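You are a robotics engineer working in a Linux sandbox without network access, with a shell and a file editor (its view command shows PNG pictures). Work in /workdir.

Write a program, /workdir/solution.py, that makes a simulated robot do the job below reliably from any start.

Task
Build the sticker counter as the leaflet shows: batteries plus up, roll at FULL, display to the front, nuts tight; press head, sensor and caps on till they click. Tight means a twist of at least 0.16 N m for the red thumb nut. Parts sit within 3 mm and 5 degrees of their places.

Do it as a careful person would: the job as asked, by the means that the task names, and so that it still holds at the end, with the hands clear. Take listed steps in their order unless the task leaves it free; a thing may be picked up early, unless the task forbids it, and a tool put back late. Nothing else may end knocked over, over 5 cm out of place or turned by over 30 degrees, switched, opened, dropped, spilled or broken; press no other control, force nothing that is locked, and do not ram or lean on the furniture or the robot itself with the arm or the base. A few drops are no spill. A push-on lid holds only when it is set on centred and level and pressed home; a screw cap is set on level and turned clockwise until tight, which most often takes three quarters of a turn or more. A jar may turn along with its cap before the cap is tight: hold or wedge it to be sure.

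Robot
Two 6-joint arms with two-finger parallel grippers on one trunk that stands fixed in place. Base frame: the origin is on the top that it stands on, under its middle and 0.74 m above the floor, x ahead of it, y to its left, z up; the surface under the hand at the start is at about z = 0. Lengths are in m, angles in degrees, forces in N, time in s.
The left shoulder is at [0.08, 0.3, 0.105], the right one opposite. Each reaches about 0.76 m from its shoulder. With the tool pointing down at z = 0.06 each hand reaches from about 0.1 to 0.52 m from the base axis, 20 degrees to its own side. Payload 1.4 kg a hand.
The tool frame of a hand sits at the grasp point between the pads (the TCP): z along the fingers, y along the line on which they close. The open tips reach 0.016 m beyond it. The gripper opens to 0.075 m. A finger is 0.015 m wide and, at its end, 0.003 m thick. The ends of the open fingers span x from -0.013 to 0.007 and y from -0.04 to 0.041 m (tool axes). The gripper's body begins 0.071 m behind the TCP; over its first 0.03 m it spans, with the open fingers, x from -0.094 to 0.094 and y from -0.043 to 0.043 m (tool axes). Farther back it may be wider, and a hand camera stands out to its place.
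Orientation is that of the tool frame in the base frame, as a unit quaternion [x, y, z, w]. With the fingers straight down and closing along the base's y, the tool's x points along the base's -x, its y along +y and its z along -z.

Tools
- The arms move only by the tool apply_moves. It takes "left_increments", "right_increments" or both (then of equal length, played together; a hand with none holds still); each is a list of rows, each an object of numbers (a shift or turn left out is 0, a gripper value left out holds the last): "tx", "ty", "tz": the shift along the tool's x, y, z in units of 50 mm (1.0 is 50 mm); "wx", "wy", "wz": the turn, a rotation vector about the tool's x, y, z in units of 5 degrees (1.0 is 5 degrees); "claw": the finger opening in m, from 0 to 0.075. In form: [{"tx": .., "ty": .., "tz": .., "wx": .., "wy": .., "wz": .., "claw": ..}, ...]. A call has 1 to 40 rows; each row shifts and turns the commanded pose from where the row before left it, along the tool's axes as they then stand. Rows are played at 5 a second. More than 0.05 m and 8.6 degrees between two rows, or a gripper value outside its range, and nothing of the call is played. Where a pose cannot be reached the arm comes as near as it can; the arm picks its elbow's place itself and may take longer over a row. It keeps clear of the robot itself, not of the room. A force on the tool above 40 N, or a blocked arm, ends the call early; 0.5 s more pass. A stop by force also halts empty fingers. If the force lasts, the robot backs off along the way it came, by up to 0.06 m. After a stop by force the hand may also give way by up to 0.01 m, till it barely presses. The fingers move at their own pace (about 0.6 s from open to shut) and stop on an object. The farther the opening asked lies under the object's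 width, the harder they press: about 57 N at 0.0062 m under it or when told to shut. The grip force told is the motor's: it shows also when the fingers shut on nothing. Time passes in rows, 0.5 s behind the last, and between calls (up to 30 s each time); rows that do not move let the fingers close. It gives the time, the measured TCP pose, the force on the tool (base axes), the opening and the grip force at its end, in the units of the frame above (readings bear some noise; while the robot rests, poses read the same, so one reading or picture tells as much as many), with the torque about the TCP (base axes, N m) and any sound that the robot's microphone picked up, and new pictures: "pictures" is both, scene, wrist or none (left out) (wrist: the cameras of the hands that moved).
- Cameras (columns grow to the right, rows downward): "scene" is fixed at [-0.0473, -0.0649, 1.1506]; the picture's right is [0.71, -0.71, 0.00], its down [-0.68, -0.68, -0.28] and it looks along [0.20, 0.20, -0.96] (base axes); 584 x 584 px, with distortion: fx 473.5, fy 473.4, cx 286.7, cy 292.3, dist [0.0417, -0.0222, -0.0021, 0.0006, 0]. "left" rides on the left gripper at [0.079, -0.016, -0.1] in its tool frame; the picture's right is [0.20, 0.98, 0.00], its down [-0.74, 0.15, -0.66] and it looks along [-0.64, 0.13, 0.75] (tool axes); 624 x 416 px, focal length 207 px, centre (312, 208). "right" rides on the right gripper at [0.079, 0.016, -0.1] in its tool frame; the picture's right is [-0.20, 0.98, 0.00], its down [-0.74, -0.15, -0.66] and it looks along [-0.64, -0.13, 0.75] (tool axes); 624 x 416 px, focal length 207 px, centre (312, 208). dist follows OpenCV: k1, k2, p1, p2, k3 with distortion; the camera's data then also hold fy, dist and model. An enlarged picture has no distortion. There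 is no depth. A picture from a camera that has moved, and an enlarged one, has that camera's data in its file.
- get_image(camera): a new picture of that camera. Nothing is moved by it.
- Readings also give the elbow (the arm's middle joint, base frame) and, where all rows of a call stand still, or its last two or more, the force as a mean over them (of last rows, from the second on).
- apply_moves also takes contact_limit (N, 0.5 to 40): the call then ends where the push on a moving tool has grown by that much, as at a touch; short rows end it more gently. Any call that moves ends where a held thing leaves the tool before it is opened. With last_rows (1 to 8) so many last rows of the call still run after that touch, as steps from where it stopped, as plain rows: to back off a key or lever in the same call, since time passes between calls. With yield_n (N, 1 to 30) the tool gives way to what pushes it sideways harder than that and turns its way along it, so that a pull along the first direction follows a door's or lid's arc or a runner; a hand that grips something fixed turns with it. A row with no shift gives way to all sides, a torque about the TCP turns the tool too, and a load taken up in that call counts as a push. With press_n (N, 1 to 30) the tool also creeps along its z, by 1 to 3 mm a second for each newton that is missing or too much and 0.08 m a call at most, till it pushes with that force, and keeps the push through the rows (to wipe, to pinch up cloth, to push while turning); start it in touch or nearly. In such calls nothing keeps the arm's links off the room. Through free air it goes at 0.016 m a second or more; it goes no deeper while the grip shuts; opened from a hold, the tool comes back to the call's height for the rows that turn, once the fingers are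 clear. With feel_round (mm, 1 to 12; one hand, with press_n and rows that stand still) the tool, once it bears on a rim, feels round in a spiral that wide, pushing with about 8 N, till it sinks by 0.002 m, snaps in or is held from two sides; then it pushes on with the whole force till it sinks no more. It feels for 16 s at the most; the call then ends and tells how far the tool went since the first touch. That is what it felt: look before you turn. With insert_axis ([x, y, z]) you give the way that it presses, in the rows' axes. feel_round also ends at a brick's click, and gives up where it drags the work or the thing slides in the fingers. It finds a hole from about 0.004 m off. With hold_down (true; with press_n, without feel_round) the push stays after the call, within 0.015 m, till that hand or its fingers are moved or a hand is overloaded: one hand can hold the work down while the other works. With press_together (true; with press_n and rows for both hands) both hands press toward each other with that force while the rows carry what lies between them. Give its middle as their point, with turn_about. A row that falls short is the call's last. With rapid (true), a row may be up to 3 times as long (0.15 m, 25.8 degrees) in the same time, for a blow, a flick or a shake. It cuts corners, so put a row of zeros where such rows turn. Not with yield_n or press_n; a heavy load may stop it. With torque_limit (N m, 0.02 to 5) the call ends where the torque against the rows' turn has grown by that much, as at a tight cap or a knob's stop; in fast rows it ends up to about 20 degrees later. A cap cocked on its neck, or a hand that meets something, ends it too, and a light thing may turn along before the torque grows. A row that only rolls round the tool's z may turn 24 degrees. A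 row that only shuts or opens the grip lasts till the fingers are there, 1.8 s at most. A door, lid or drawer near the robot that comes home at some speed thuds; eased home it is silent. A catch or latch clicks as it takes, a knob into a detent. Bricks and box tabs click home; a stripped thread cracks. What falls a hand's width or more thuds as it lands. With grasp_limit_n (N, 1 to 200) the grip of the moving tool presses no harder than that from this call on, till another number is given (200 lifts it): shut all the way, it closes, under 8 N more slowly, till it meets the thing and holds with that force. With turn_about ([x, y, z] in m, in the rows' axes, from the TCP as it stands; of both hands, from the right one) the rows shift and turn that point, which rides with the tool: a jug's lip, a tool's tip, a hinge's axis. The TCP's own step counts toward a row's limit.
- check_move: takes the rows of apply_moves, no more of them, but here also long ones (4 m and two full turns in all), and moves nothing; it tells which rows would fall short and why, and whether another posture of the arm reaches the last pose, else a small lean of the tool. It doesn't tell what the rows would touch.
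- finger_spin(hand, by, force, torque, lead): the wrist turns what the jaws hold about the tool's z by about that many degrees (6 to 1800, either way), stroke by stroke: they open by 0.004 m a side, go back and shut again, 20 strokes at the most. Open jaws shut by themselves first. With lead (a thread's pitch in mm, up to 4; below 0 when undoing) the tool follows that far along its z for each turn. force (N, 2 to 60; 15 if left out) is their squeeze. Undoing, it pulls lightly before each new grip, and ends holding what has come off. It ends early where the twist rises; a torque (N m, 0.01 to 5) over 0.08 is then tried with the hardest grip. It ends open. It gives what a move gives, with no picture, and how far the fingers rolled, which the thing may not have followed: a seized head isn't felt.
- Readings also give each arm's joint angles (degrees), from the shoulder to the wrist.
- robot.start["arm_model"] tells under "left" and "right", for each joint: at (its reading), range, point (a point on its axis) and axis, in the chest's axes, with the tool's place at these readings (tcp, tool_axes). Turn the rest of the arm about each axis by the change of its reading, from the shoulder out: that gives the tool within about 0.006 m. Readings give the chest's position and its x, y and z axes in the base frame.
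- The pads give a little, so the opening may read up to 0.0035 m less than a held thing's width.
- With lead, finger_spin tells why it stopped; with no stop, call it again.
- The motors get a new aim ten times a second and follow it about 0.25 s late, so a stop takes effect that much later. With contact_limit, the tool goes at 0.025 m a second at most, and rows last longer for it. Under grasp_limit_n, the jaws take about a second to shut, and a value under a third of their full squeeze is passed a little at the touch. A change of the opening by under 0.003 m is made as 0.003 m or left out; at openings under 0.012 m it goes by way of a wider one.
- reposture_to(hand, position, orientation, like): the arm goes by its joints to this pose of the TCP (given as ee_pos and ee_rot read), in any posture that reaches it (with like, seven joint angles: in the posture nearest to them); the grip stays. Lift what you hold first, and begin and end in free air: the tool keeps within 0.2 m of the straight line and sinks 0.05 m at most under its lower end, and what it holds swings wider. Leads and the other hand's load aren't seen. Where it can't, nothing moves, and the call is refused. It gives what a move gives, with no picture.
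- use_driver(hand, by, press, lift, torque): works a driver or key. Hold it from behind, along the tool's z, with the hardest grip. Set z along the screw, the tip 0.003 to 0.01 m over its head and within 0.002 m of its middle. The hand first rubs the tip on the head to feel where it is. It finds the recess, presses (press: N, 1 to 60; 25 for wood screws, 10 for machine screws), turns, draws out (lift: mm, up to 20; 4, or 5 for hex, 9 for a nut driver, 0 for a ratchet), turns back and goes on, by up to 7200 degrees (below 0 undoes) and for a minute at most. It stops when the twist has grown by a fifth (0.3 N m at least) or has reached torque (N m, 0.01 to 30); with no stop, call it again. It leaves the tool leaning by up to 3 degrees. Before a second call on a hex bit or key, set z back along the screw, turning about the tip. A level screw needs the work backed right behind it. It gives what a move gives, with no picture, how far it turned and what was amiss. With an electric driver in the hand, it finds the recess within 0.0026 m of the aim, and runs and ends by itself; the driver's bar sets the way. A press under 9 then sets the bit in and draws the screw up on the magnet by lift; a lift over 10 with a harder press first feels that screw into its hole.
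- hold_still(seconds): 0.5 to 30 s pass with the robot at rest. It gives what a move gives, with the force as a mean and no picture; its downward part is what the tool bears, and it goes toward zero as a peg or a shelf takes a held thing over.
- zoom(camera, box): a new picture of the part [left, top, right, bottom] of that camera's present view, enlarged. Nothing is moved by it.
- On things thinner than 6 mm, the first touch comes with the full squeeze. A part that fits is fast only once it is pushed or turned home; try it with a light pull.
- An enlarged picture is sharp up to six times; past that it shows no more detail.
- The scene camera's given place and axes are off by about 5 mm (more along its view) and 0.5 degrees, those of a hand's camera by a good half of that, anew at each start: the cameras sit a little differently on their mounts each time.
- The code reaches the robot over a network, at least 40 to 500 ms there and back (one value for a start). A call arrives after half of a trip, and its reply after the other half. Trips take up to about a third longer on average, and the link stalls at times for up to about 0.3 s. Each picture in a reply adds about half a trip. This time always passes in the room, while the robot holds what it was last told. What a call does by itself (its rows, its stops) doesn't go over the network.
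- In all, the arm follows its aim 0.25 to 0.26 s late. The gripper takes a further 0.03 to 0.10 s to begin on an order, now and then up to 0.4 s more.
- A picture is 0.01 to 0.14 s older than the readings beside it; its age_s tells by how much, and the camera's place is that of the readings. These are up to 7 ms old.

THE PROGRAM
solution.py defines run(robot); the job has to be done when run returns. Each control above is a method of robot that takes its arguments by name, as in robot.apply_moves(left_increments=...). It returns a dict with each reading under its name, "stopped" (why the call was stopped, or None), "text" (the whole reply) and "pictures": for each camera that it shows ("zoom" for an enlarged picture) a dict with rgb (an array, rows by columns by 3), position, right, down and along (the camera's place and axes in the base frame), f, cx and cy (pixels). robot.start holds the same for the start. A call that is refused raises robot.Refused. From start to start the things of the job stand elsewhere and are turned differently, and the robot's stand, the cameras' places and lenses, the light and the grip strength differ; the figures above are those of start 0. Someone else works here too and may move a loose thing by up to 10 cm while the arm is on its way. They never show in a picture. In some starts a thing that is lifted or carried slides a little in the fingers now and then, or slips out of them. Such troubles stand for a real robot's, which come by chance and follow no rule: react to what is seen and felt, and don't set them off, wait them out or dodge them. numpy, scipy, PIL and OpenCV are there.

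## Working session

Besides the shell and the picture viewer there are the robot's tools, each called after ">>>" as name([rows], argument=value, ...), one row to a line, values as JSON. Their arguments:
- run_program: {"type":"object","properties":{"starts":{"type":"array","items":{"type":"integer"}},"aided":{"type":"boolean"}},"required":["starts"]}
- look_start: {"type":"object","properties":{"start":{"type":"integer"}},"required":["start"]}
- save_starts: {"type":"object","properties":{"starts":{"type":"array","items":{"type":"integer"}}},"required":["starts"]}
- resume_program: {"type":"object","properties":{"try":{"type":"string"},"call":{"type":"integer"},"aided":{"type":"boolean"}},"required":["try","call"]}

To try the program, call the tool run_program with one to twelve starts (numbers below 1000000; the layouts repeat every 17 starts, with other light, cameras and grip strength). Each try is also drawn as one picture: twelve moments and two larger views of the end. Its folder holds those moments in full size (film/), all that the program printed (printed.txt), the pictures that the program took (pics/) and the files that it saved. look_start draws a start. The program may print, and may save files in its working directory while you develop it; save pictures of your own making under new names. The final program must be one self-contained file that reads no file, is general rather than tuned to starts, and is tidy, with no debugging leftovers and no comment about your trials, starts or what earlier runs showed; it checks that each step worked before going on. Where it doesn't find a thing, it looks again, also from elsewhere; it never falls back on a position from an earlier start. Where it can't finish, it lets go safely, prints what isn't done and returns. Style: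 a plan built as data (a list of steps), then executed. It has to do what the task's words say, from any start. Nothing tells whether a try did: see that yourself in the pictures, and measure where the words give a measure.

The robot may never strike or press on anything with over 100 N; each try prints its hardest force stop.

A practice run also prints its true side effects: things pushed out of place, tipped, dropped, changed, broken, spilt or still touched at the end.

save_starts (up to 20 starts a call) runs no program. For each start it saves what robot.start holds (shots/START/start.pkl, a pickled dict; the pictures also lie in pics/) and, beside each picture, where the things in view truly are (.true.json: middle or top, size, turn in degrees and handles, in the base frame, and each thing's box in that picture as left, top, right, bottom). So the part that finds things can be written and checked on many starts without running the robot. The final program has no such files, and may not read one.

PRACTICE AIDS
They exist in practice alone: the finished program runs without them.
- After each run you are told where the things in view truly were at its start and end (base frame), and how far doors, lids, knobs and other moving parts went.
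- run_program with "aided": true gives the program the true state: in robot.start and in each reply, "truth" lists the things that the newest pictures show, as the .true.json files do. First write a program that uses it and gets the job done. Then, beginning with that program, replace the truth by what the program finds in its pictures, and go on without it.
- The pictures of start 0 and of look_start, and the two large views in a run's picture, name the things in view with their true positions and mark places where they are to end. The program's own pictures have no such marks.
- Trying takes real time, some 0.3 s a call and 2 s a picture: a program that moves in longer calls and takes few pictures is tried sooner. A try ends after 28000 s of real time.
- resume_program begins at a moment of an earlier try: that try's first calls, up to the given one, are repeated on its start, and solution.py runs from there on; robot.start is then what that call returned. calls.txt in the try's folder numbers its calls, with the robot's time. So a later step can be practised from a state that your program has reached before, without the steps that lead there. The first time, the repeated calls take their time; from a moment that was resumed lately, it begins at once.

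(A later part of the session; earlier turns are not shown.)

```bash
cd /workdir && cat src/f_detect.py src/g_arm.py
```

```text
# ---------------------------------------------------------------- finding things by colour

# Ranges of log red/green, log blue/green and log green, each less that of the table.
COLOURS = {
    "table": ((-0.025, 0.03), (-0.04, 0.02), (-0.5, 0.3)),
    "orange": ((0.4, 0.8), (-1.1, -0.3), (-1.0, -0.1)),
    "brown": ((0.13, 0.27), (-0.38, -0.14), (-1.2, -0.1)),
    "red": ((0.5, 1.2), (-0.15, 0.1), (-1.5, -0.5)),
    "gold": ((0.05, 0.4), (-1.3, -0.35), (-1.1, 0.5)),
    "yellow": ((0.05, 0.22), (-2.2, -0.45), (-1.1, 0.3)),
    "green": ((-0.9, -0.2), (-0.45, -0.12), (-1.3, -0.3)),
    "blue": ((-0.7, -0.25), (0.3, 0.8), (-1.3, -0.2)),
    "clear": ((-0.13, -0.06), (0.07, 0.14), (-0.45, 0.05)),
    "cream": ((-0.03, 0.02), (-0.16, -0.075), (-0.15, 0.4)),
    "print": ((-0.9, -0.12), (-0.3, 0.2), (-0.9, -0.1)),
    "white": ((-0.15, -0.015), (0.045, 0.2), (0.12, 0.7)),
    "shade": ((-0.06, 0.02), (-0.05, 0.09), (-0.6, 0.3)),
    "grey": ((-0.08, -0.02), (0.085, 0.16), (-0.45, 0.25)),
    "side": ((-0.07, 0.02), (-0.03, 0.15), (-0.85, 0.0)),
    "display": ((-0.14, -0.03), (-0.35, -0.08), (-1.0, 0.0)),
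    "black": ((-0.1, 0.06), (-0.05, 0.2), (-2.5, -0.8)),
    "hole": ((-3, 3), (-3, 3), (-4, -0.85)),
    "bore": ((-0.15, 0.1), (-0.1, 0.15), (-4, -0.1)),
}
SHARES = {"print": 0.3, "hole": 0.7, "bore": 0.6, "white": 0.85, "gold": 0.85, "display": 0.55}
KEY_COLOURS = {"battery": ("green", 17), "sensor": ("yellow", 27), "head": ("grey", 62), "bush": ("gold", 8),
               "platter": ("orange", 2), "roll": ("cream", 34), "core": ("brown", 25), "flange": ("blue", 10),
               "nut": ("red", 8), "roller": ("white", 36), "cap": ("black", 7)}
CELL = 2.5 * MM
MAP_X, MAP_Y = np.arange(-0.06, 0.8, CELL), np.arange(-0.9, 0.9, CELL)
MAP = grid(MAP_X, MAP_Y, [0.0]).reshape(len(MAP_X), len(MAP_Y), 3)


def table_colour(view, things, white=None):
    """The log colour of the table in a view; white is what it mostly is for this camera."""
    uv = grid(np.arange(8.0, view.size[0], 12), np.arange(8.0, view.size[1], 12))
    X, log = view.on_level(uv, 0), np.log(view.sample(uv[None])[0] + 4)
    ok = (norm(X - view.T[:3, 3]) < 0.45) & view.shows(X, things)
    if white is None:
        return np.median(log[ok], 0)
    ok &= (np.ptp(log - white, axis=1) < 0.06) & (abs(log - white)[:, 1] < 0.6)
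    return white + (np.percentile((log - white)[ok, 1], 55) if ok.sum() > 30 else 0)


def in_range(log, stuff, softness=1.0):
    """How much (0 to 1) log colours look like the stuff."""
    tones = np.stack([log[..., 0] - log[..., 1], log[..., 2] - log[..., 1], log[..., 1]], -1)
    low, high = np.array(COLOURS[stuff], np.float32).T
    nearest = tones.clip(low, high)
    excess = (tones - nearest) / (softness * (0.2 * abs(nearest) + np.float32([0.012, 0.012, 0.05])).clip(None, 0.15))
    return np.exp(-(excess**2).sum(-1))


def likeness(view, stuff, uv=None):
    """How much each pixel (or those at uv) looks like the stuff, in the light that the table shows near it."""
    if "log" not in view.memo:
        log = np.log(cv2.GaussianBlur(np.float32(view.rgb), (0, 0), 0.6) + 4) - np.float32(view.white)
        coarse, light = cv2.resize(log, None, fx=0.125, fy=0.125, interpolation=cv2.INTER_AREA), 0
        for softness in (1.5, 1.0):
            table = in_range(coarse - light, "table", softness)[..., None]
            sums = cv2.GaussianBlur(np.dstack([coarse * table, table]), (0, 0), 0.018 * view.f)
            light = sums[..., :3] / (sums[..., 3:] + 0.05)
        view.memo["log"] = np.int16(4000 * (log - cv2.resize(light, tuple(view.size))))
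    return in_range((np.float32(view.memo["log"]) if uv is None else view.sample(uv, view.memo["log"])) / 4000, stuff)


def slopes(view, uv=None):
    """The gradients of the three log colours in each pixel, or at uv."""
    if "slopes" not in view.memo:
        blur = max(1, view.f / 400)
        log = cv2.GaussianBlur(np.log(np.float32(view.rgb) + 20), (0, 0), blur) * blur / 8
        both = np.stack([cv2.Sobel(log, -1, 1, 0), cv2.Sobel(log, -1, 0, 1)], -1).reshape(*log.shape[:2], 6)
        view.memo["slopes"] = np.uint8((128.5 + 400 * both).clip(0, 255))
    return ((np.float32(view.memo["slopes"]) if uv is None else view.sample(uv, view.memo["slopes"])) - 128) / 400


def hand_free(view):
    """A picture that is 1 where no screen is in the way."""
    if "free" not in view.memo:
        uv = grid(np.arange(0.0, view.size[0], 4), np.arange(0.0, view.size[1], 4)) + 1.5
        free = view.shows(put(view.T, np.c_[(uv - view.middle) / view.f, np.ones(len(uv))] * 0.3))
        view.memo["free"] = cv2.erode(np.float32(free.reshape(-1, (view.size[1] + 3) // 4).T), np.ones((3, 3)))
    return cv2.resize(view.memo["free"], tuple(view.size), interpolation=cv2.INTER_NEAREST)


def ground(view, seeds):
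    """A picture that is 1 on the table: smooth, of its colour, and of one piece with that at the points seeds."""
    table, edge = likeness(view, "table"), (slopes(view) ** 2).sum(2) > 3 * 0.018**2
    n, labels = cv2.connectedComponents(cv2.erode(np.uint8((table > 0.4) & ~edge), None), connectivity=4)
    uv = view.project(seeds[view.shows(seeds)]).astype(int)
    keep = (np.bincount(labels[uv[:, 1], uv[:, 0]], minlength=n) > 20) & (np.arange(n) > 0)
    return cv2.dilate(np.uint8(keep[labels]), np.ones((7, 7))) * table


def level_maps(view, image, z):
    """A picture laid on the level z of the map, and the weight of its view there."""
    C = inv(view.T)[:3] @ [[0, CELL, MAP_X[0]], [CELL, 0, MAP_Y[0]], [0, 0, z], [0, 0, 1]]
    H = np.array([[view.f, 0, view.middle[0]], [0, view.f, view.middle[1]], [0, 0, 1]]) @ C
    like, free = (cv2.warpPerspective(image, H, (len(MAP_Y), len(MAP_X)), flags=cv2.WARP_INVERSE_MAP | cv2.INTER_LINEAR)
                  for image in (image, hand_free(view)))
    ahead = C[2, 0] * np.arange(len(MAP_Y)) + C[2, 1] * np.arange(len(MAP_X))[:, None] + C[2, 2] > 0.02
    steep = 1 + ((MAP_X[:, None] - view.T[0, 3]) ** 2 + (MAP_Y - view.T[1, 3]) ** 2) / 0.25**2
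    return like, (free * ahead / steep**2).astype(np.float32)


def consensus(views, stuff, z):
    maps = [level_maps(view, likeness(view, stuff), z) for view in views]
    return sum(like * weight for like, weight in maps) / (sum(weight for _, weight in maps) + 0.01)


def disc(radius):
    n = 2 * int(radius / CELL) + 1
    return cv2.getStructuringElement(cv2.MORPH_ELLIPSE, (n, n))


def grown(mask, radius):
    return cv2.dilate(np.uint8(mask), disc(radius)) > 0


def opened(mask, radius):
    """What of a map a disc fits into."""
    return cv2.morphologyEx(np.uint8(mask), cv2.MORPH_OPEN, disc(radius)) > 0


def cell_of(X):
    index = np.round((np.asarray(X)[..., :2] - [MAP_X[0], MAP_Y[0]]) / CELL).astype(int)
    return index[..., 0].clip(0, len(MAP_X) - 1), index[..., 1].clip(0, len(MAP_Y) - 1)


def fixtures(bare):
    """A map of what is broad and long: walls, the leaflet, racks and the like."""
    _, labels, boxes, _ = cv2.connectedComponentsWithStats(np.uint8(opened(~bare, 0.016)))
    return (labels > 0) & (boxes[:, 2:4].max(1) * CELL > 0.15)[labels]


Match = namedtuple("Match", "score edges shown")


def match(kind, T, shifts, view, others=()):
    """How well (0 to 1) a view shows a part at T moved by each shift: in all, and by its edges alone; and how much of it shows."""
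    model, eye = KINDS[kind].model, put(inv(T), view.T[:3, 3])
    patches = [patch for piece in model for patch in piece.skin(eye, max(1.8, KINDS[kind].radius / 6) * MM)]
    stuffs, X = np.concatenate([[stuff] * len(X) for stuff, X in patches]), np.concatenate([X for _, X in patches])
    facing = ~hidden(model, eye, X)
    shown = facing & view.shows(put(T, X), others)
    line = outline(model, T, view, 4, others)
    rim = view.on_level(line.uv + line.normal * max(2.5, 3 * MM * view.f / norm(eye)), put(T, line.X)[:, 2:])
    rim = rim[~hidden(model, eye, put(inv(T), rim)) & view.shows(rim, others)]
    scores = [np.ones(len(shifts)) * shown.any()]
    for stuff in np.unique(stuffs[shown]):
        uv = view.project(put(T, X[shown & (stuffs == stuff)]) + shifts[:, None])
        if uv.shape[1] > 2:
            scores.append(np.minimum(likeness(view, stuff, uv).mean(1) / SHARES.get(stuff, 0.95), 1))
    if len(rim) > 2:
        scores.append(np.minimum((1 - likeness(view, KEY_COLOURS[kind][0], view.project(rim + shifts[:, None])).mean(1)) / 0.95, 1))
    edges = np.ones(len(shifts))
    if len(line.X) > 2:
        slope = slopes(view, view.project(put(T, line.X) + shifts[:, None])).reshape(len(shifts), -1, 3, 2)
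        edges = 0.25 + 0.75 * np.tanh(norm((slope * line.normal[:, None]).sum(-1)) / 0.06).mean(1)
    return Match((np.prod(scores, 0) * edges) ** 0.5, edges, shown.sum() / max(facing.sum(), 1))


Seen = namedtuple("Seen", "score weight fit view")


def square(span, step):
    ticks = np.linspace(-span, span, 2 * int(span / step) + 1)
    return grid(ticks, ticks, [0.0])


def unspun(kind):
    """Information that keeps a fit from spinning a round part."""
    return spread([99, 99, 99 if kind in BOXES else 0.01], 99)


def observe(kind, T, view, span, others=()):
    """Looks in one view for a part that rests within span of T."""
    shifts, close = square(span, max(1.2 * MM, span / 12)), view.f > 300
    found = match(kind, T, shifts, view, others)
    starts = [shifts[(merit - 0.02 * norm(shifts) / span).argmax()] for merit in found[:1 + close]]
    starts = np.unique(starts, axis=0)
    if close:
        sight = unit(view.T[:3, 3] - T[:3, 3])
        starts = [by + depth * sight for depth in (0, 6 * MM, -4 * MM) for by in starts]
    A = adjoint(pose(T[:3, :3]) @ pose(None, -UP * half_size(kind)[2]))
    prior = A.T @ spread([0.5, 0.5, 6], [3, 3, 3 if close else 1.5]) @ A + unspun(kind)
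    fit = max((fit_edges(KINDS[kind].model, shifted(T, by), [view], prior, (4, 2, 1) if close else (1, 1), others, 3) for by in starts),
              key=lambda fit: fit.support)
    colour = max(found.score.max(), match(kind, fit.T, np.zeros((1, 3)), view, others).score[0])
    pixels = view.f * MM / norm(T[:3, 3] - view.T[:3, 3])
    return Seen(colour * min(1, fit.support / 0.65), found.shown * min(pixels, 3) ** 2, fit, view)


def best_pose(kind, tries, views, span, others=()):
    """Of the poses tries and their shifts, the one at which the colours of a part fit the views best."""
    shifts, best = square(span, max(2.5 * MM, span / 8)), (-1, None)
    for T in tries:
        score = sum(found.score * found.shown for found in (match(kind, T, shifts, view, others) for view in views))
        best = max(best, (score.max(), shifted(T, shifts[score.argmax()])), key=lambda b: b[0])
    return best[1]


Guess = namedtuple("Guess", "score support T")


def appraise(kind, place, views, others=(), span=0.008, tipped=False):
    """How well (0 to 1) the best views show a part that rests near a place, in all and by its edges, and its pose."""
    middle = place + UP * min(half_size(kind)[2 * (not tipped):])
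    views = sorted((v for v in views if v.shows(middle[None], others)[0]), key=lambda v: norm(middle - v.T[:3, 3]) / v.f)[:5]
    tries = list(rests(kind, place, tipped, 15 if tipped else 10))
    if not views:
        return Guess(0.0, 0.0, tries[0])
    T = tries[0]
    if len(tries) > 1:
        T, span = best_pose(kind, tries, views[:3], max(span, 0.016), others), 0.008
    seen = [observe(kind, T, view, max(span, 0.3 * KINDS[kind].radius * MM), others) for view in views]
    weights = np.array([s.weight * s.score for s in seen]) + 1e-9
    middle = weights**2 @ [middle_of(kind, s.fit.T) for s in seen] / (weights**2).sum()
    fit = seen[weights.argmax()].fit
    return Guess(weights.sum() / (sum(s.weight for s in seen) + 0.03), fit.support, settled(kind, fit.T, np.r_[middle[:2], place[2]]))


def summits(votes, radius, count, least):
    """The places on the map with the most votes, at least a radius apart."""
    for _ in range(count):
        i, j = np.unravel_index(votes.argmax(), votes.shape)
        if votes[i, j] < least:
            return
        yield np.array([MAP_X[i], MAP_Y[j], 0])
        cv2.circle(votes, (int(j), int(i)), int(radius / CELL), 0, -1)


def proposals(kind, views, chance, count, level, tipped):
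    """The places on a level where the views agree most on the key colour of this kind."""
    stuff, z = KEY_COLOURS[kind]
    radius = KINDS[kind].radius * MM
    votes = consensus(views, stuff, level + (1.4 * half_size(kind)[1] if tipped else z * MM))
    votes = cv2.GaussianBlur(votes, (0, 0), 0.6 * min(radius, 0.03) / CELL) - cv2.GaussianBlur(votes, (0, 0), 2 * radius / CELL)
    return [place + level * UP for place in summits(votes * chance, 1.5 * radius + 0.008, count, 0.01)]

# ---------------------------------------------------------------- the arms

ROW_NAMES = ("wx", "wy", "wz", "tx", "ty", "tz")
ROW_UNITS = np.repeat([5 * DEG, 50 * MM], 3)
STIFFNESS = 2300.0  # N/m, of the arm against a push from below
PLAY = 18 * MM      # how much wider than a part the fingers come to it
RELEASE = 10 * MM   # and how much wider they leave it


class Setback(Exception):
    """A step did not go as meant."""


class BaseMoved(Setback):
    """The base is not seen where it stood."""


def line(start, end, step):
    """Poses from start to end that lie at most step (and 7 degrees) apart."""
    turn, shift = untwist(inv(start) @ end)[:3], end[:3, 3] - start[:3, 3]
    n = int(max(norm(shift) / step, norm(turn) / (7 * DEG))) + 1
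    return [shifted(start @ pose(rot(turn * k / n)), shift * k / n) for k in range(1, n + 1)]


class Arm:
    """An arm with its gripper and camera.  It reads and aims in its own measure; all else is true."""

    def __init__(self, robot, side):
        self.robot, self.side, self.load, self.sounds = robot, side, None, ""
        self.take(robot.start)
        self.aim = self.read
        self.shut, self.way_in = False, self.read[:3, 3]
        self.lens, self.white = View(robot.start["pictures"][side]), None
        self.kinematics = Kinematics(side, inv(self.read) @ self.lens.T)

    def call(self, control, **arguments):
        try:
            reply = getattr(self.robot, control)(**arguments)
        except self.robot.Refused as refusal:
            raise Setback(f"the robot refused: {refusal}") from None
        self.sounds += reply.get("heard") or ""
        if reply.get('heard'): note('    heard', reply['heard'])
        return reply

    def take(self, reply):
        side = self.side
        self.read = pose(Rotation.from_quat(reply[f"{side}_ee_rot"]).as_matrix(), reply[f"{side}_ee_pos"])
        self.width, self.force = reply[f"{side}_width"], np.array(reply[f"{side}_ft_force"])
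        self.stopped = reply.get("stopped") or ""

    def holds(self):
        return self.load is not None and abs(self.width - self.load.width) < 4 * MM and "left the tool" not in self.stopped

    @property
    def T(self):
        return self.kinematics.true(self.read)

    def aim_for(self, T):
        return forward(self.side, self.kinematics.joints_for(T))

    def play(self, aims, claw=None, rest=0, **options):
        """Moves through the aims and then rests for some rows; tells whether it got through."""
        steps = [untwist(inv(a) @ b) for a, b in zip([self.aim, *aims], aims)] + [np.zeros(6)] * rest
        if not np.isfinite(steps).all():
            raise Setback("a pose is out of reach")
        rows = [dict(zip(ROW_NAMES, (step / ROW_UNITS).tolist())) for step in steps]
        if claw is not None:
            rows[0]["claw"], self.shut = float(np.clip(claw, 0, 0.075)), claw <= 0
        for k in range(0, len(rows), 40):
            self.take(self.call("apply_moves", **{f"{self.side}_increments": rows[k:k + 40]}, **options))
            if self.stopped:
                break
        start, self.aim = self.aim, [self.aim, *aims][-1]
        if "row's line" in self.stopped:
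            way = unit((self.aim - start)[:3, 3])
            self.aim = shifted(self.aim, way * (way @ (self.read - self.aim)[:3, 3]))
        elif self.stopped or "press_n" in options:
            self.aim = shifted(self.read, -UP * self.force[2] / STIFFNESS)
            note('   ', self.side, {k: v for k, v in options.items() if k != 'insert_axis'}, self.stopped, 'F', self.force)
        if self.load is not None and not self.holds():
            raise Setback(f"the {self.load.kind} slipped out of the fingers")
        return not self.stopped

    def follow(self, joints, step, **options):
        """Moves freely through a close run of joint angles."""
        aims, poses = [self.aim], [forward(self.side, q) for q in joints]
        for T, after in itertools.zip_longest(poses, poses[1:]):
            if after is None or len(line(aims[-1], after, step)) > 1:
                aims += line(aims[-1], T, step)
        done = self.play(aims[1:], **options)
        self.recentre()
        return done

    def recentre(self):
        """In free air the hand rests near its aim; that keeps track of the aim."""
        lag = untwist(inv(self.aim) @ self.read)
        self.aim = self.aim @ twist(lag * (1 if norm(lag[3:]) > 4 * MM else 0.3))

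    def move(self, goal, step=0.012, **options):
        """Moves along a straight line."""
        done = self.play([self.aim_for(T) for T in line(self.kinematics.true(self.aim), goal, step)], **options)
        if done:
            self.recentre()
        return done

    def shift(self, by, step=0.012, **options):
        """Moves on from the present aim."""
        start = self.kinematics.true(self.aim)
        return self.play([self.aim_for(T) for T in line(start, shifted(start, by), step)], **options)

    def settle(self, place, within, tries=6):
        """Nudges the hand against the joints' friction till it stands at place."""
        gain, last = 0.8, np.zeros(3)
        for _ in range(tries):
            miss = (place - self.T[:3, 3]) * [1, 1, 0.4]
            if norm(miss) < within:
                break
            gain *= 0.5 if miss @ last < -0.5 * last @ last else 1
            self.shift(gain * miss)
            last = miss
        note('   settled', _, (place - self.T[:3, 3]) / MM, 'bias', (self.aim - self.read)[:3, 3] / MM)

    def press(self, force, rows=8, **options):
        """Pushes straight down."""
        down = self.aim_for(shifted(self.T, -0.01 * UP))[:3, 3] - self.read[:3, 3]
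        self.play([], rest=rows, press_n=force, insert_axis=(unit(down) @ self.aim[:3, :3]).tolist(), **options)

    def rub(self, place, radius):
        """Circles round a place, bearing lightly on what the hand stands on, and ends with no push to the side."""
        centre = shifted(self.kinematics.true(self.aim), (place - self.T[:3, 3]) * [1, 1, 0] - 1.5 * MM * UP)
        self.play([self.aim_for(shifted(centre, radius * way)) for way in circle(10)[np.arange(11) % 10]])
        self.shift((self.read - self.aim)[:3, 3] * [1, 1, 0])

    def ease(self):
        """Takes the push off what the hand stands on."""
        for _ in range(3):
            if self.force[2] > 3:
                self.shift(UP * (self.force[2] - 1) / STIFFNESS)

    def grip(self, width, **options):
        self.play([], claw=width, rest=3, **options)

    def back_out(self):
        """Goes straight up to the height at which the hand came in, letting go of all but its load."""
        if self.shut and not self.holds():
            width = max(self.width, self.load.width if self.load else 0)
            self.load = None
            self.grip(width + RELEASE)
        way = self.way_in - self.T[:3, 3]
        if norm(way[:2]) < 0.04 and way[2] > 3 * MM:
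            self.shift(way[2] * UP, 0.005, contact_limit=15)
            self.recentre()

    def picture(self, around=None):
        """A view of the hand's camera: the whole one, or one enlarged around some points."""
        if around is None:
            reply = self.call("get_image", camera=self.side)
        else:
            uv, whole = self.lens.pixels(put(inv(self.T @ self.kinematics.mount), around)), self.lens.size
            size = whole * np.clip((np.ptp(uv, axis=0) / whole).max(), 1 / 6, 0.95)
            corner = np.clip((uv.min(0) + uv.max(0) - size) / 2, 0, whole - size)
            reply = self.call("zoom", camera=self.side, box=np.r_[corner, corner + size].astype(int).tolist())
        view = View(next(iter(reply["pictures"].values())))
        view.arm, view.read, view.T = self, self.read, self.T @ self.kinematics.mount
        view.screens = [(hand_screen(self.width), inv(self.kinematics.mount))]
        return view
```

```bash
cd /workdir && cat src/h_world.py src/i_plan.py
```

```text
# ---------------------------------------------------------------- what is known of the table

LEVELS = np.arange(0, 0.42, 0.01)
FAR = 0.04  # distances beyond this are all the same
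OWN_GROUND = (MAP[..., 0] < 0.14) & (abs(MAP[..., 1]) < 0.42)


class Thing:
    """The base or a part.  While held it has a grip (its pose in the tool), once fitted a seat (on the base)."""

    def __init__(self, kind, T, score=1.0):
        self.kind, self.T, self.score = kind, T, score
        self.grip = self.stance = self.width = self.seat = None
        self.clicked = False
        self.model = BASE if kind == "base" else KINDS[kind].model
        self.radius, self.height = (0.16, 0.1) if kind == "base" else (KINDS[kind].radius * MM, KINDS[kind].height * MM)

    def box(self, margin):
        """The corners of a box around it."""
        r = self.radius + margin
        return put(self.T, grid([-r, r], [-r, r], [0, self.height]))

    def points(self):
        """Points all over it, in its own frame."""
        ticks = np.linspace(-self.radius, self.radius, 3 + 2 * int(self.radius / 0.008))
        X = grid(ticks, ticks, np.linspace(0, self.height, 4))
        return X[distance_to(self.model, X) < 2 * MM]


def distance_to(model, X):
    return np.min([piece.distance(X) for piece in model if piece.planes is not None], 0)


class World:
    """The base and the parts, and maps of the table.

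    bare: where it bears nothing but things of the kit; roof: how high anything else can reach;
    seen and empty: how well it was seen lately, and where nothing at all stood on it then.
    """

    def __init__(self):
        self.base, self.parts = None, []
        self.bare = np.zeros(MAP.shape[:2], bool)
        self.roof = np.full(self.bare.shape, LEVELS[-1], np.float32)
        self.broad = self.top = self.room = self.seen = self.empty = None
        self.start_afresh()

    def start_afresh(self):
        self.seen, self.empty = np.zeros(self.bare.shape, np.float32), np.zeros(self.bare.shape, bool)

    def things(self, but=()):
        return [t for t in [self.base, *self.parts] if t is not None and t.grip is None and t not in but]

    def screens(self, but=()):
        return [(t.model, t.T) for t in self.things(but)]

    def loose(self, kind=None):
        return [t for t in self.parts if t.seat is None and t.grip is None and kind in (None, t.kind)]

    def assembly(self):
        """The model of the base with all that is fitted to it."""
        return BASE + [Shifted(piece, part.seat[:3, 3]) for part in self.parts if part.seat is not None for piece in part.model]

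    def move_base(self, T):
        self.base.T = upright(*T[:2, 3], 0, heading(T))
        for part in self.parts:
            if part.seat is not None:
                part.T = self.base.T @ part.seat

    def footprints(self, margin, z=0.003):
        """A map of where the known things are at the height z."""
        X, taken = MAP + z * UP, np.zeros(self.bare.shape, bool)
        for thing in self.things():
            near = cv2.circle(np.uint8(0 * taken), np.ravel(cell_of(thing.T[:3, 3]))[::-1].tolist(),
                              int((thing.radius + thing.height + margin) / CELL), 1, -1) > 0
            taken[near] |= distance_to(thing.model, put(inv(thing.T), X[near])) < margin
        return taken

    def in_sight(self, eye):
        """Points of the table that are surely not hidden from an eye by anything but the kit."""
        X = square(0.25, 0.006) + eye * [1, 1, 0]
        sure = reach_to(X) < 0.39
        if self.top is not None:
            rays = X[:, None] + (eye - X)[:, None] * np.linspace(0, 0.6, 10)[:, None]
            sure |= (self.top[cell_of(rays)] <= rays[..., 2]).all(1) & opened(self.bare, 0.02)[cell_of(X)]
        return X[sure]

    def learn(self, views):
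        """Notes where the views show bare table; the air that they see it through is empty."""
        for view in views:
            like, weight = level_maps(view, ground(view, self.in_sight(view.T[:3, 3])), 0)
            through = (cv2.blur(like, (3, 3)) > 0.6) & (weight > 0.03)
            self.bare, self.empty, self.seen = self.bare | through, self.empty | through, np.maximum(self.seen, weight)
            through = cv2.erode(np.uint8(through), disc(CELL))
            foot = (view.T[1::-1, 3] - [MAP_Y[0], MAP_X[0]]) / CELL
            for z in LEVELS[LEVELS < 0.6 * view.T[2, 3]]:
                k = 1 - z / view.T[2, 3]
                free = cv2.warpAffine(through, np.c_[k * np.eye(2), (1 - k) * foot], self.bare.shape[::-1]) > 0
                self.roof[free] = np.minimum(self.roof[free], z)

    def chart(self):
        """Works out how far each point is from what is not of the kit.  Broad things may rise steeply away from the robot."""
        free = self.bare | self.footprints(0.012) | OWN_GROUND
        self.broad = fixtures(free)
        odd = opened(~(free | self.footprints(0.03)), 0.005)
        depth = np.zeros(odd.shape)
        for i in range(1, len(MAP_X)):
            depth[i] = self.broad[i] * (depth[i - 1] + CELL)
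        self.top = np.minimum(self.roof, np.where(self.broad, 0.025 + 1.9 * depth, 0.065 * odd))
        sideways = [cv2.distanceTransform(np.uint8(self.top[::2, ::2] <= z), cv2.DIST_L2, 5).clip(0, 99) * 2 * CELL - CELL
                    for z in LEVELS]
        self.room = np.array([np.min([np.hypot(sideways[j].clip(0, FAR), max(LEVELS[k] - LEVELS[j] - 0.005, 0))
                                      for j in range(max(k - 4, 0), k + 1)], 0) for k in range(len(LEVELS))], np.float32)

    def confirm(self):
        """Takes the ground under and behind the known things as bare."""
        self.bare |= self.footprints(0.012) | (self.footprints(0.03) & ~self.broad)

    def unexplained(self):
        """A map of where something stood lately that is neither a known thing nor a fixture."""
        stand = OWN_GROUND & ((MAP[..., 0] < 0.06) | (distance_to(STAND, MAP) < 0.015))
        return opened(~(self.empty | self.broad | stand | self.footprints(0.012)) & (self.seen > 0.05), 0.003)

    def clearance(self, X, but=(), more=()):
        """How far the points X are from the room, the robot's stand, the things and more (model, pose) pairs."""
        shape, X = X.shape[:-1], X.reshape(-1, 3)
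        if self.room is None:
            gap = np.minimum(X[:, 2] - 0.1, FAR)
        else:
            index = [X[:, 2] / LEVELS[1], (X[:, 0] - MAP_X[0]) / (2 * CELL), (X[:, 1] - MAP_Y[0]) / (2 * CELL)]
            gap = map_coordinates(self.room, index, order=1, mode="nearest").astype(float)
        for model, T in [(STAND, np.eye(4)), *self.screens(but), *more]:
            solid = [piece for piece in model if piece.planes is not None]
            reach = max(norm(piece.centre) + np.linalg.norm(piece.half) + getattr(piece, "r", 0) for piece in solid)
            near = np.flatnonzero((abs(X[:, 0] - T[0, 3]) < reach + FAR) & (abs(X[:, 1] - T[1, 3]) < reach + FAR))
            near = near[X[near, 2] < T[2, 3] + reach + FAR]
            gap[near] = np.minimum(gap[near], distance_to(solid, put(inv(T), X[near])))
        return gap.reshape(shape)

# ---------------------------------------------------------------- planning routes and grasps

PINCH = np.array([0, 0, 10 * MM])  # where in the tool a part's axis passes
LEANS = np.array([0, 5, 10, 15, 20, 27, 35, 41, 47, 53, 59, -7, -15, -25, -31, -35, -42]) * DEG
YAWS = np.arange(-180, 180, 15) * DEG


def hand_clearance(world, poses, X, but=(), more=()):
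    """How near the tool's points X come to anything, at each of the poses."""
    return world.clearance(X @ poses[..., :3, :3].swapaxes(-1, -2) + poses[..., None, :3, 3], but, more).min(-1)


def ways_out(kinematics, q):
    """Postures by which an arm can leave the posture q: raised at the shoulder, or moved up and outward."""
    T = kinematics.pose_at(q)
    out = unit((T[:3, 3] - shoulder(kinematics.side)) * [1, 1, 0])
    moved = [kinematics.joints_for(shifted(T, up * UP + far * out)) for up, far in ((0.08, 0), (0.05, 0.07), (0.12, 0.1))]
    return [q - [0, by * DEG, 0, 0, 0, 0] for by in (0, 6, 12, 20, 30)] + [to if joint_margin(to) > 0 else q for to in moved]


def route(world, arm, goal, width, more):
    """Joint angles that lead the hand and its load to the goal, clear of all things."""
    start, end = arm.kinematics.joints_for(arm.T), arm.kinematics.joints_for(goal)
    if joint_margin(end) < 0:
        raise Setback("a place is out of reach")
    X = np.r_[hand_points(max(width, arm.width)), put(arm.load.grip, arm.load.points()) if arm.load else np.zeros((0, 3))]
    folded = np.r_[(start[0] + end[0]) / 2, np.array([-15, 105, 65, 0, 0]) * DEG]
    leave, come = ways_out(arm.kinematics, start), ways_out(arm.kinematics, end)
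    pairs = [(0, 0), (1, 1), (2, 2), (0, 2), (2, 0), (3, 3), (1, 3), (3, 1), (4, 4), (5, 5), (6, 2), (2, 6), (6, 6), (7, 3), (3, 7), (7, 7)]
    best = (np.inf, 0, None)
    for middle, (a, b) in itertools.product(([], [folded]), pairs):
        stops = [start, leave[a], *middle, come[b], end]
        joints = np.concatenate([[start]] + [np.linspace(p, q, 1 + int(np.ceil(abs(q - p).max() / (2 * DEG))))[1:] for p, q in zip(stops, stops[1:])])
        poses = np.array([arm.kinematics.pose_at(q) for q in joints])
        gap = hand_clearance(world, poses, X, more=more)
        gone = np.r_[0, np.cumsum(norm(np.diff(poses[:, :3, 3], axis=0)))]
        need = np.minimum(0.025, np.minimum(gap[0] + 0.2 * gone, gap[-1] + 0.2 * (gone[-1] - gone)) - 0.002)
        loss = max(min(gap[0], gap[-1], 0.005) - gap.min() - 0.002, 0)
        best = min(best, ((need - gap).max() + 10 * loss, loss, joints), key=lambda b: b[0])
        if best[0] <= 0:
            break
    note('   route', len(middle), a, b, 'short %.1f ends %.1f %.1f least %.1f' % (best[0] / MM, gap[0] / MM, gap[-1] / MM, gap.min() / MM))
    if best[1] > 0:
        raise Setback("there is no clear way")
    return best[2]


def tool_at(kind, T, spin, lean):
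    """The pose of the tool that holds a part at T; spin and lean are its heading and its lean as the part has them."""
    R, (across, along) = tool_rot(spin, lean), abs(np.array([np.sin(lean), np.cos(lean)]))
    height = min(GRASPS[kind].tip + 6 * along + 6.3 * across, KINDS[kind].height - 2 * across**2)
    tool = T @ pose(R, (height if np.cos(lean) > 0 else KINDS[kind].height - height) * MM * UP - R @ PINCH)
    return shifted(tool, max(underside(kind, T) + 2 * MM - put(tool, FINGERTIPS)[:, 2].min(), 0) * UP)


def stance_costs(world, arm, poses, rise, width, but):
    """The cost of working at each tool pose and on the way up from it; infinite where that can't be done."""
    heights, X = np.linspace(0, rise, 2 + int(rise / 0.035)), hand_points(width)
    strokes = poses[:, None] + (pose(None, UP) - np.eye(4)) * heights[:, None, None]
    q = arm.kinematics.joints_for(strokes)
    margin, gap = joint_margin(q).min(1), np.zeros(len(poses))
    over_table = (poses[:, 2, :3] @ X[X[:, 2] < -0.03].T).min(1) + poses[:, 2, 3]
    able = (margin > 2 * DEG) & (over_table > 3 * MM)
    if able.any():
        gap[able] = np.minimum(hand_clearance(world, strokes[able], X, but).min(1), over_table[able] + 2 * MM)
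    cost = (3 * ((0.014 - gap).clip(0) / 0.01) ** 2 + ((10 * DEG - margin).clip(0) / (7 * DEG)) ** 2
            + (q[:, 0, 4] / (35 * DEG)) ** 2 + (q[:, 0, 5] / (160 * DEG)) ** 2)
    return np.where(able & (gap > 1.5 * MM), cost, np.inf)


def width_of(kind, face):
    widths = GRASPS[kind].widths
    return widths[face % len(widths)] * MM


def lift_of(kind, T):
    """How far the hand goes straight down to a part at T, and up again; from the base, the part has to clear the spindles."""
    if not stands(T):
        return 0.04 + underside(kind, T) / 2
    return max((KINDS[kind].height - GRASPS[kind].tip + 15) * MM, 0.035, (0.108 - T[2, 3]) * (T[2, 3] > 0.012))


def slack_of(kind, T):
    """How far askew a part may be put down and still fall into the pose T."""
    half = half_size(kind)
    return min(0.6 * np.arctan2(half[1], half[2]), 20 * DEG) if abs(T[2, 2]) > 0.5 else 20 * DEG


# A way to hold a part at the pose rest: the arm's number, the face of the part that the hand heads for, its spin
# and its lean; slack: by how much the lean of the grip in which the part comes may differ.
STANCE = np.dtype([("cost", float), ("arm", int), ("face", int), ("spin", float), ("lean", float), ("slack", float), ("rest", float, (4, 4))])


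def stances(world, arms, part, T, rise=None):
    """The good ways to hold a part that rests at T or, with a rise, is fitted there: the best for each arm, face and lean."""
    kind, up, found = part.kind, T[2, :3], []
    if kind in BOXES:
        choices = [(face, [face * np.pi / 2]) for face in range(4)]
    else:
        choices = [(0, YAWS)] if abs(up[2]) > 0.97 else [(0, [np.arctan2(up[1], up[0]) + turn]) for turn in (0, np.pi)]
    for face, spins in choices:
        ahead, across, _ = up @ rot(UP * spins[0])
        if abs(across) > 0.25:
            continue
        leans = LEANS if rise is None else LEANS[abs(LEANS) < 48 * DEG]
        own_leans = wrap(leans - np.arctan2(ahead, up[2]))
        poses = np.array([tool_at(kind, T, spin, lean) for lean in own_leans for spin in spins])
        width = min(width_of(kind, face) + (PLAY if rise is None else RELEASE), 0.075)
        for a, arm in enumerate(arms):
            costs = stance_costs(world, arm, poses, rise or lift_of(kind, T), width, [part]).reshape(len(leans), -1)
            costs += (leans[:, None] / (50 * DEG if rise is None else 12 * DEG)) ** 2
            found += [(cost.min(), a, face, spins[cost.argmin()], lean, slack_of(kind, T) if rise is None else 0, T)
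                      for cost, lean in zip(costs, own_leans) if np.isfinite(cost.min())]
    return np.array(found, STANCE).view(np.recarray)


def joined(lists):
    return np.concatenate([np.zeros(0, STANCE), *lists]).view(np.recarray)


Carry = namedtuple("Carry", "cost start end")


def best_carry(starts, ends):
    if not len(starts) or not len(ends):
        return Carry(np.inf, None, None)
    askew = abs(wrap(starts.lean[:, None] - ends.lean)) / (ends.slack + 2 * DEG)
    fits = (starts.arm[:, None] == ends.arm) & (starts.face[:, None] == ends.face) & (askew <= 1)
    cost = np.where(fits, starts.cost[:, None] + ends.cost + 3 * askew, np.inf)
    i, j = np.unravel_index(cost.argmin(), cost.shape)
    return Carry(cost[i, j], starts[i], ends[j])


def free_spots(world, part, goal, count):
    """Roomy places on the table that the arm nearest to the part and the one nearest to its goal reach well."""
    X = grid(np.arange(0.1, 0.56, 0.01), np.arange(-0.6, 0.6, 0.01), [0.008])
    radius = part.radius if stands(part.T) else max(half_size(part.kind))
    around = X[:, None] + np.r_[circle(12) * (radius + 0.005), circle(6) * radius / 2]
    room = world.clearance(around, [part]).min(1)
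    merit = np.where((room > 0.012) & world.bare[cell_of(around)].all(1), room, -np.inf)
    for end, easy in ((part.T, 0.42), (goal, 0.36)):
        out = norm((X - shoulder("left" if end[1, 3] > 0 else "right"))[:, :2])
        merit -= 0.25 * ((out - easy).clip(0) + (0.22 - out).clip(0)) + 0.01 * norm(X - end[:3, 3])
    for _ in range(count):
        spot = X[merit.argmax()]
        if np.isfinite(merit.max()):
            yield spot * [1, 1, 0]
        merit[norm(X - spot) < 0.05] = -np.inf


def halts(world, arms, part, goal, tipped):
    """The stances at places on the table where a part can be put down on its way: standing or, if tipped, lying too."""
    poses = [T for k, spot in enumerate(free_spots(world, part, goal, 6))
             for T in rests(part.kind, spot, tipped and k < 2, 30) if T[2, 2] > -0.5]
    return [halt for halt in (stances(world, arms, part, T) for T in poses) if len(halt)]


def plan_carry(world, arms, part, goal, rise):
    """The first carry of the best series that takes a part to its goal, however it lies."""
    ways = [part.T]
    if part.kind in TUBES and not stands(part.T):
        ways.append(part.T @ pose(rot([np.pi, 0, 0]), part.height * UP))
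    starts, last = joined(stances(world, arms, part, T) for T in ways), stances(world, arms, part, goal, rise)
    best = best_carry(starts, last)
    note('   direct %.1f' % best.cost, len(starts), len(last))
    for tipped in (False, True)[:1 + (not stands(part.T))]:
        if best.cost > (30 if tipped else 6) and len(starts) and len(last):
            stops, ends = halts(world, arms, part, goal, tipped), last
            for _ in range(1 + (not stands(part.T)) + tipped):
                onward = [halt.copy() for halt in stops]
                for halt in onward:
                    halt.cost += 3 + best_carry(halt, ends).cost
                ends = joined([last] + [halt[np.isfinite(halt.cost)] for halt in onward])
            best = best_carry(starts, ends)
    if np.isinf(best.cost):
        raise Setback(f"no hand can bring the {part.kind} to its place")
    note('   chosen %.1f' % best.cost, *[f'{arms[s.arm].side} f{s.face} {s.spin / DEG:.0f} {s.lean / DEG:.0f}' for s in best[1:]], best.end.rest[:3, 3] / MM, best.end.rest[:3, 2])
    return best


def plan_unload(world, arms, part):
    """The stance in which a held part is best put down."""
    for tipped in (False, True):
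        best = best_carry(joined([[part.stance]]), joined(halts(world, arms, part, world.base.T, tipped)))
        if np.isfinite(best.cost):
            return best.end
    raise Setback(f"there is no place to put the {part.kind} down")


def plan_strokes(world, arms, nut, T):
    """The arm and the lean that turn a nut at T farthest in one go, and the headings on the way, clockwise."""
    runs = []
    for arm, lean in itertools.product(arms, LEANS[:8]):
        out = T[:3, 3] - shoulder(arm.side)
        yaws = np.arctan2(out[1], out[0]) - heading(T) + np.arange(112, -113, -8) * DEG
        poses = np.array([tool_at("nut", T, yaw, lean) for yaw in yaws])
        able = stance_costs(world, arm, poses, 0.03, width_of("nut", 0) + RELEASE, [nut]) < 6
        runs += [(arm, lean, yaws[list(run)]) for ok, run in itertools.groupby(range(len(yaws)), lambda k: able[k]) if ok]
    runs = [run for run in runs if len(run[2]) > 4]
    if not runs:
        raise Setback("no hand can turn the nut")
    return max(runs, key=lambda run: np.ptp(run[2]) * (1 - run[1]))


def viewpoint(world, arms, place, along=None):
    """An arm and a tool pose that give a good look at a place, if asked along a given direction or against it."""
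    best = (np.inf, None, None)
    choices = grid(YAWS, np.array([0, 15, 30]) * DEG, [-0.03, 0.03, 0.09, 0.16], [0.11, 0.15])
    poses = np.array([pose(tool_rot(yaw, lean), place * [1, 1, 0] + rot(UP * yaw) @ [-back, 0, z]) for yaw, lean, back, z in choices])
    for arm in (arm for arm in arms if arm.load is None):
        eyes = poses @ arm.kinematics.mount
        sight = place - eyes[:, :3, 3]
        cost = norm(sight) / 0.04 + (sight[:, :2] ** 2).sum(1) / sight[:, 2] ** 2
        if along is not None:
            cost += 12 * (1 - abs(unit(sight) @ along))
        in_tool = np.einsum("hij,hi->hj", poses[:, :3, :3], place - poses[:, :3, 3])
        in_eye = put(inv(arm.kinematics.mount), in_tool)
        shown = arm.lens.inside(arm.lens.pixels(in_eye), 45) & (in_eye[:, 1] < 0.02 * in_eye[:, 2])
        shown &= joint_margin(arm.kinematics.joints_for(poses)) > 4 * DEG
        for k in sorted(np.flatnonzero(shown), key=lambda k: cost[k])[:40]:
            ray = place + np.linspace(0.04, 0.12, 9)[:, None] * -unit(sight[k])
            total = cost[k] + 4 * (world.clearance(ray).min() < 0.003)
            if total < best[0] and hand_clearance(world, poses[k], hand_points(0)) > 0.025:
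                best = (total, arm, poses[k])
    return best[1:]
```

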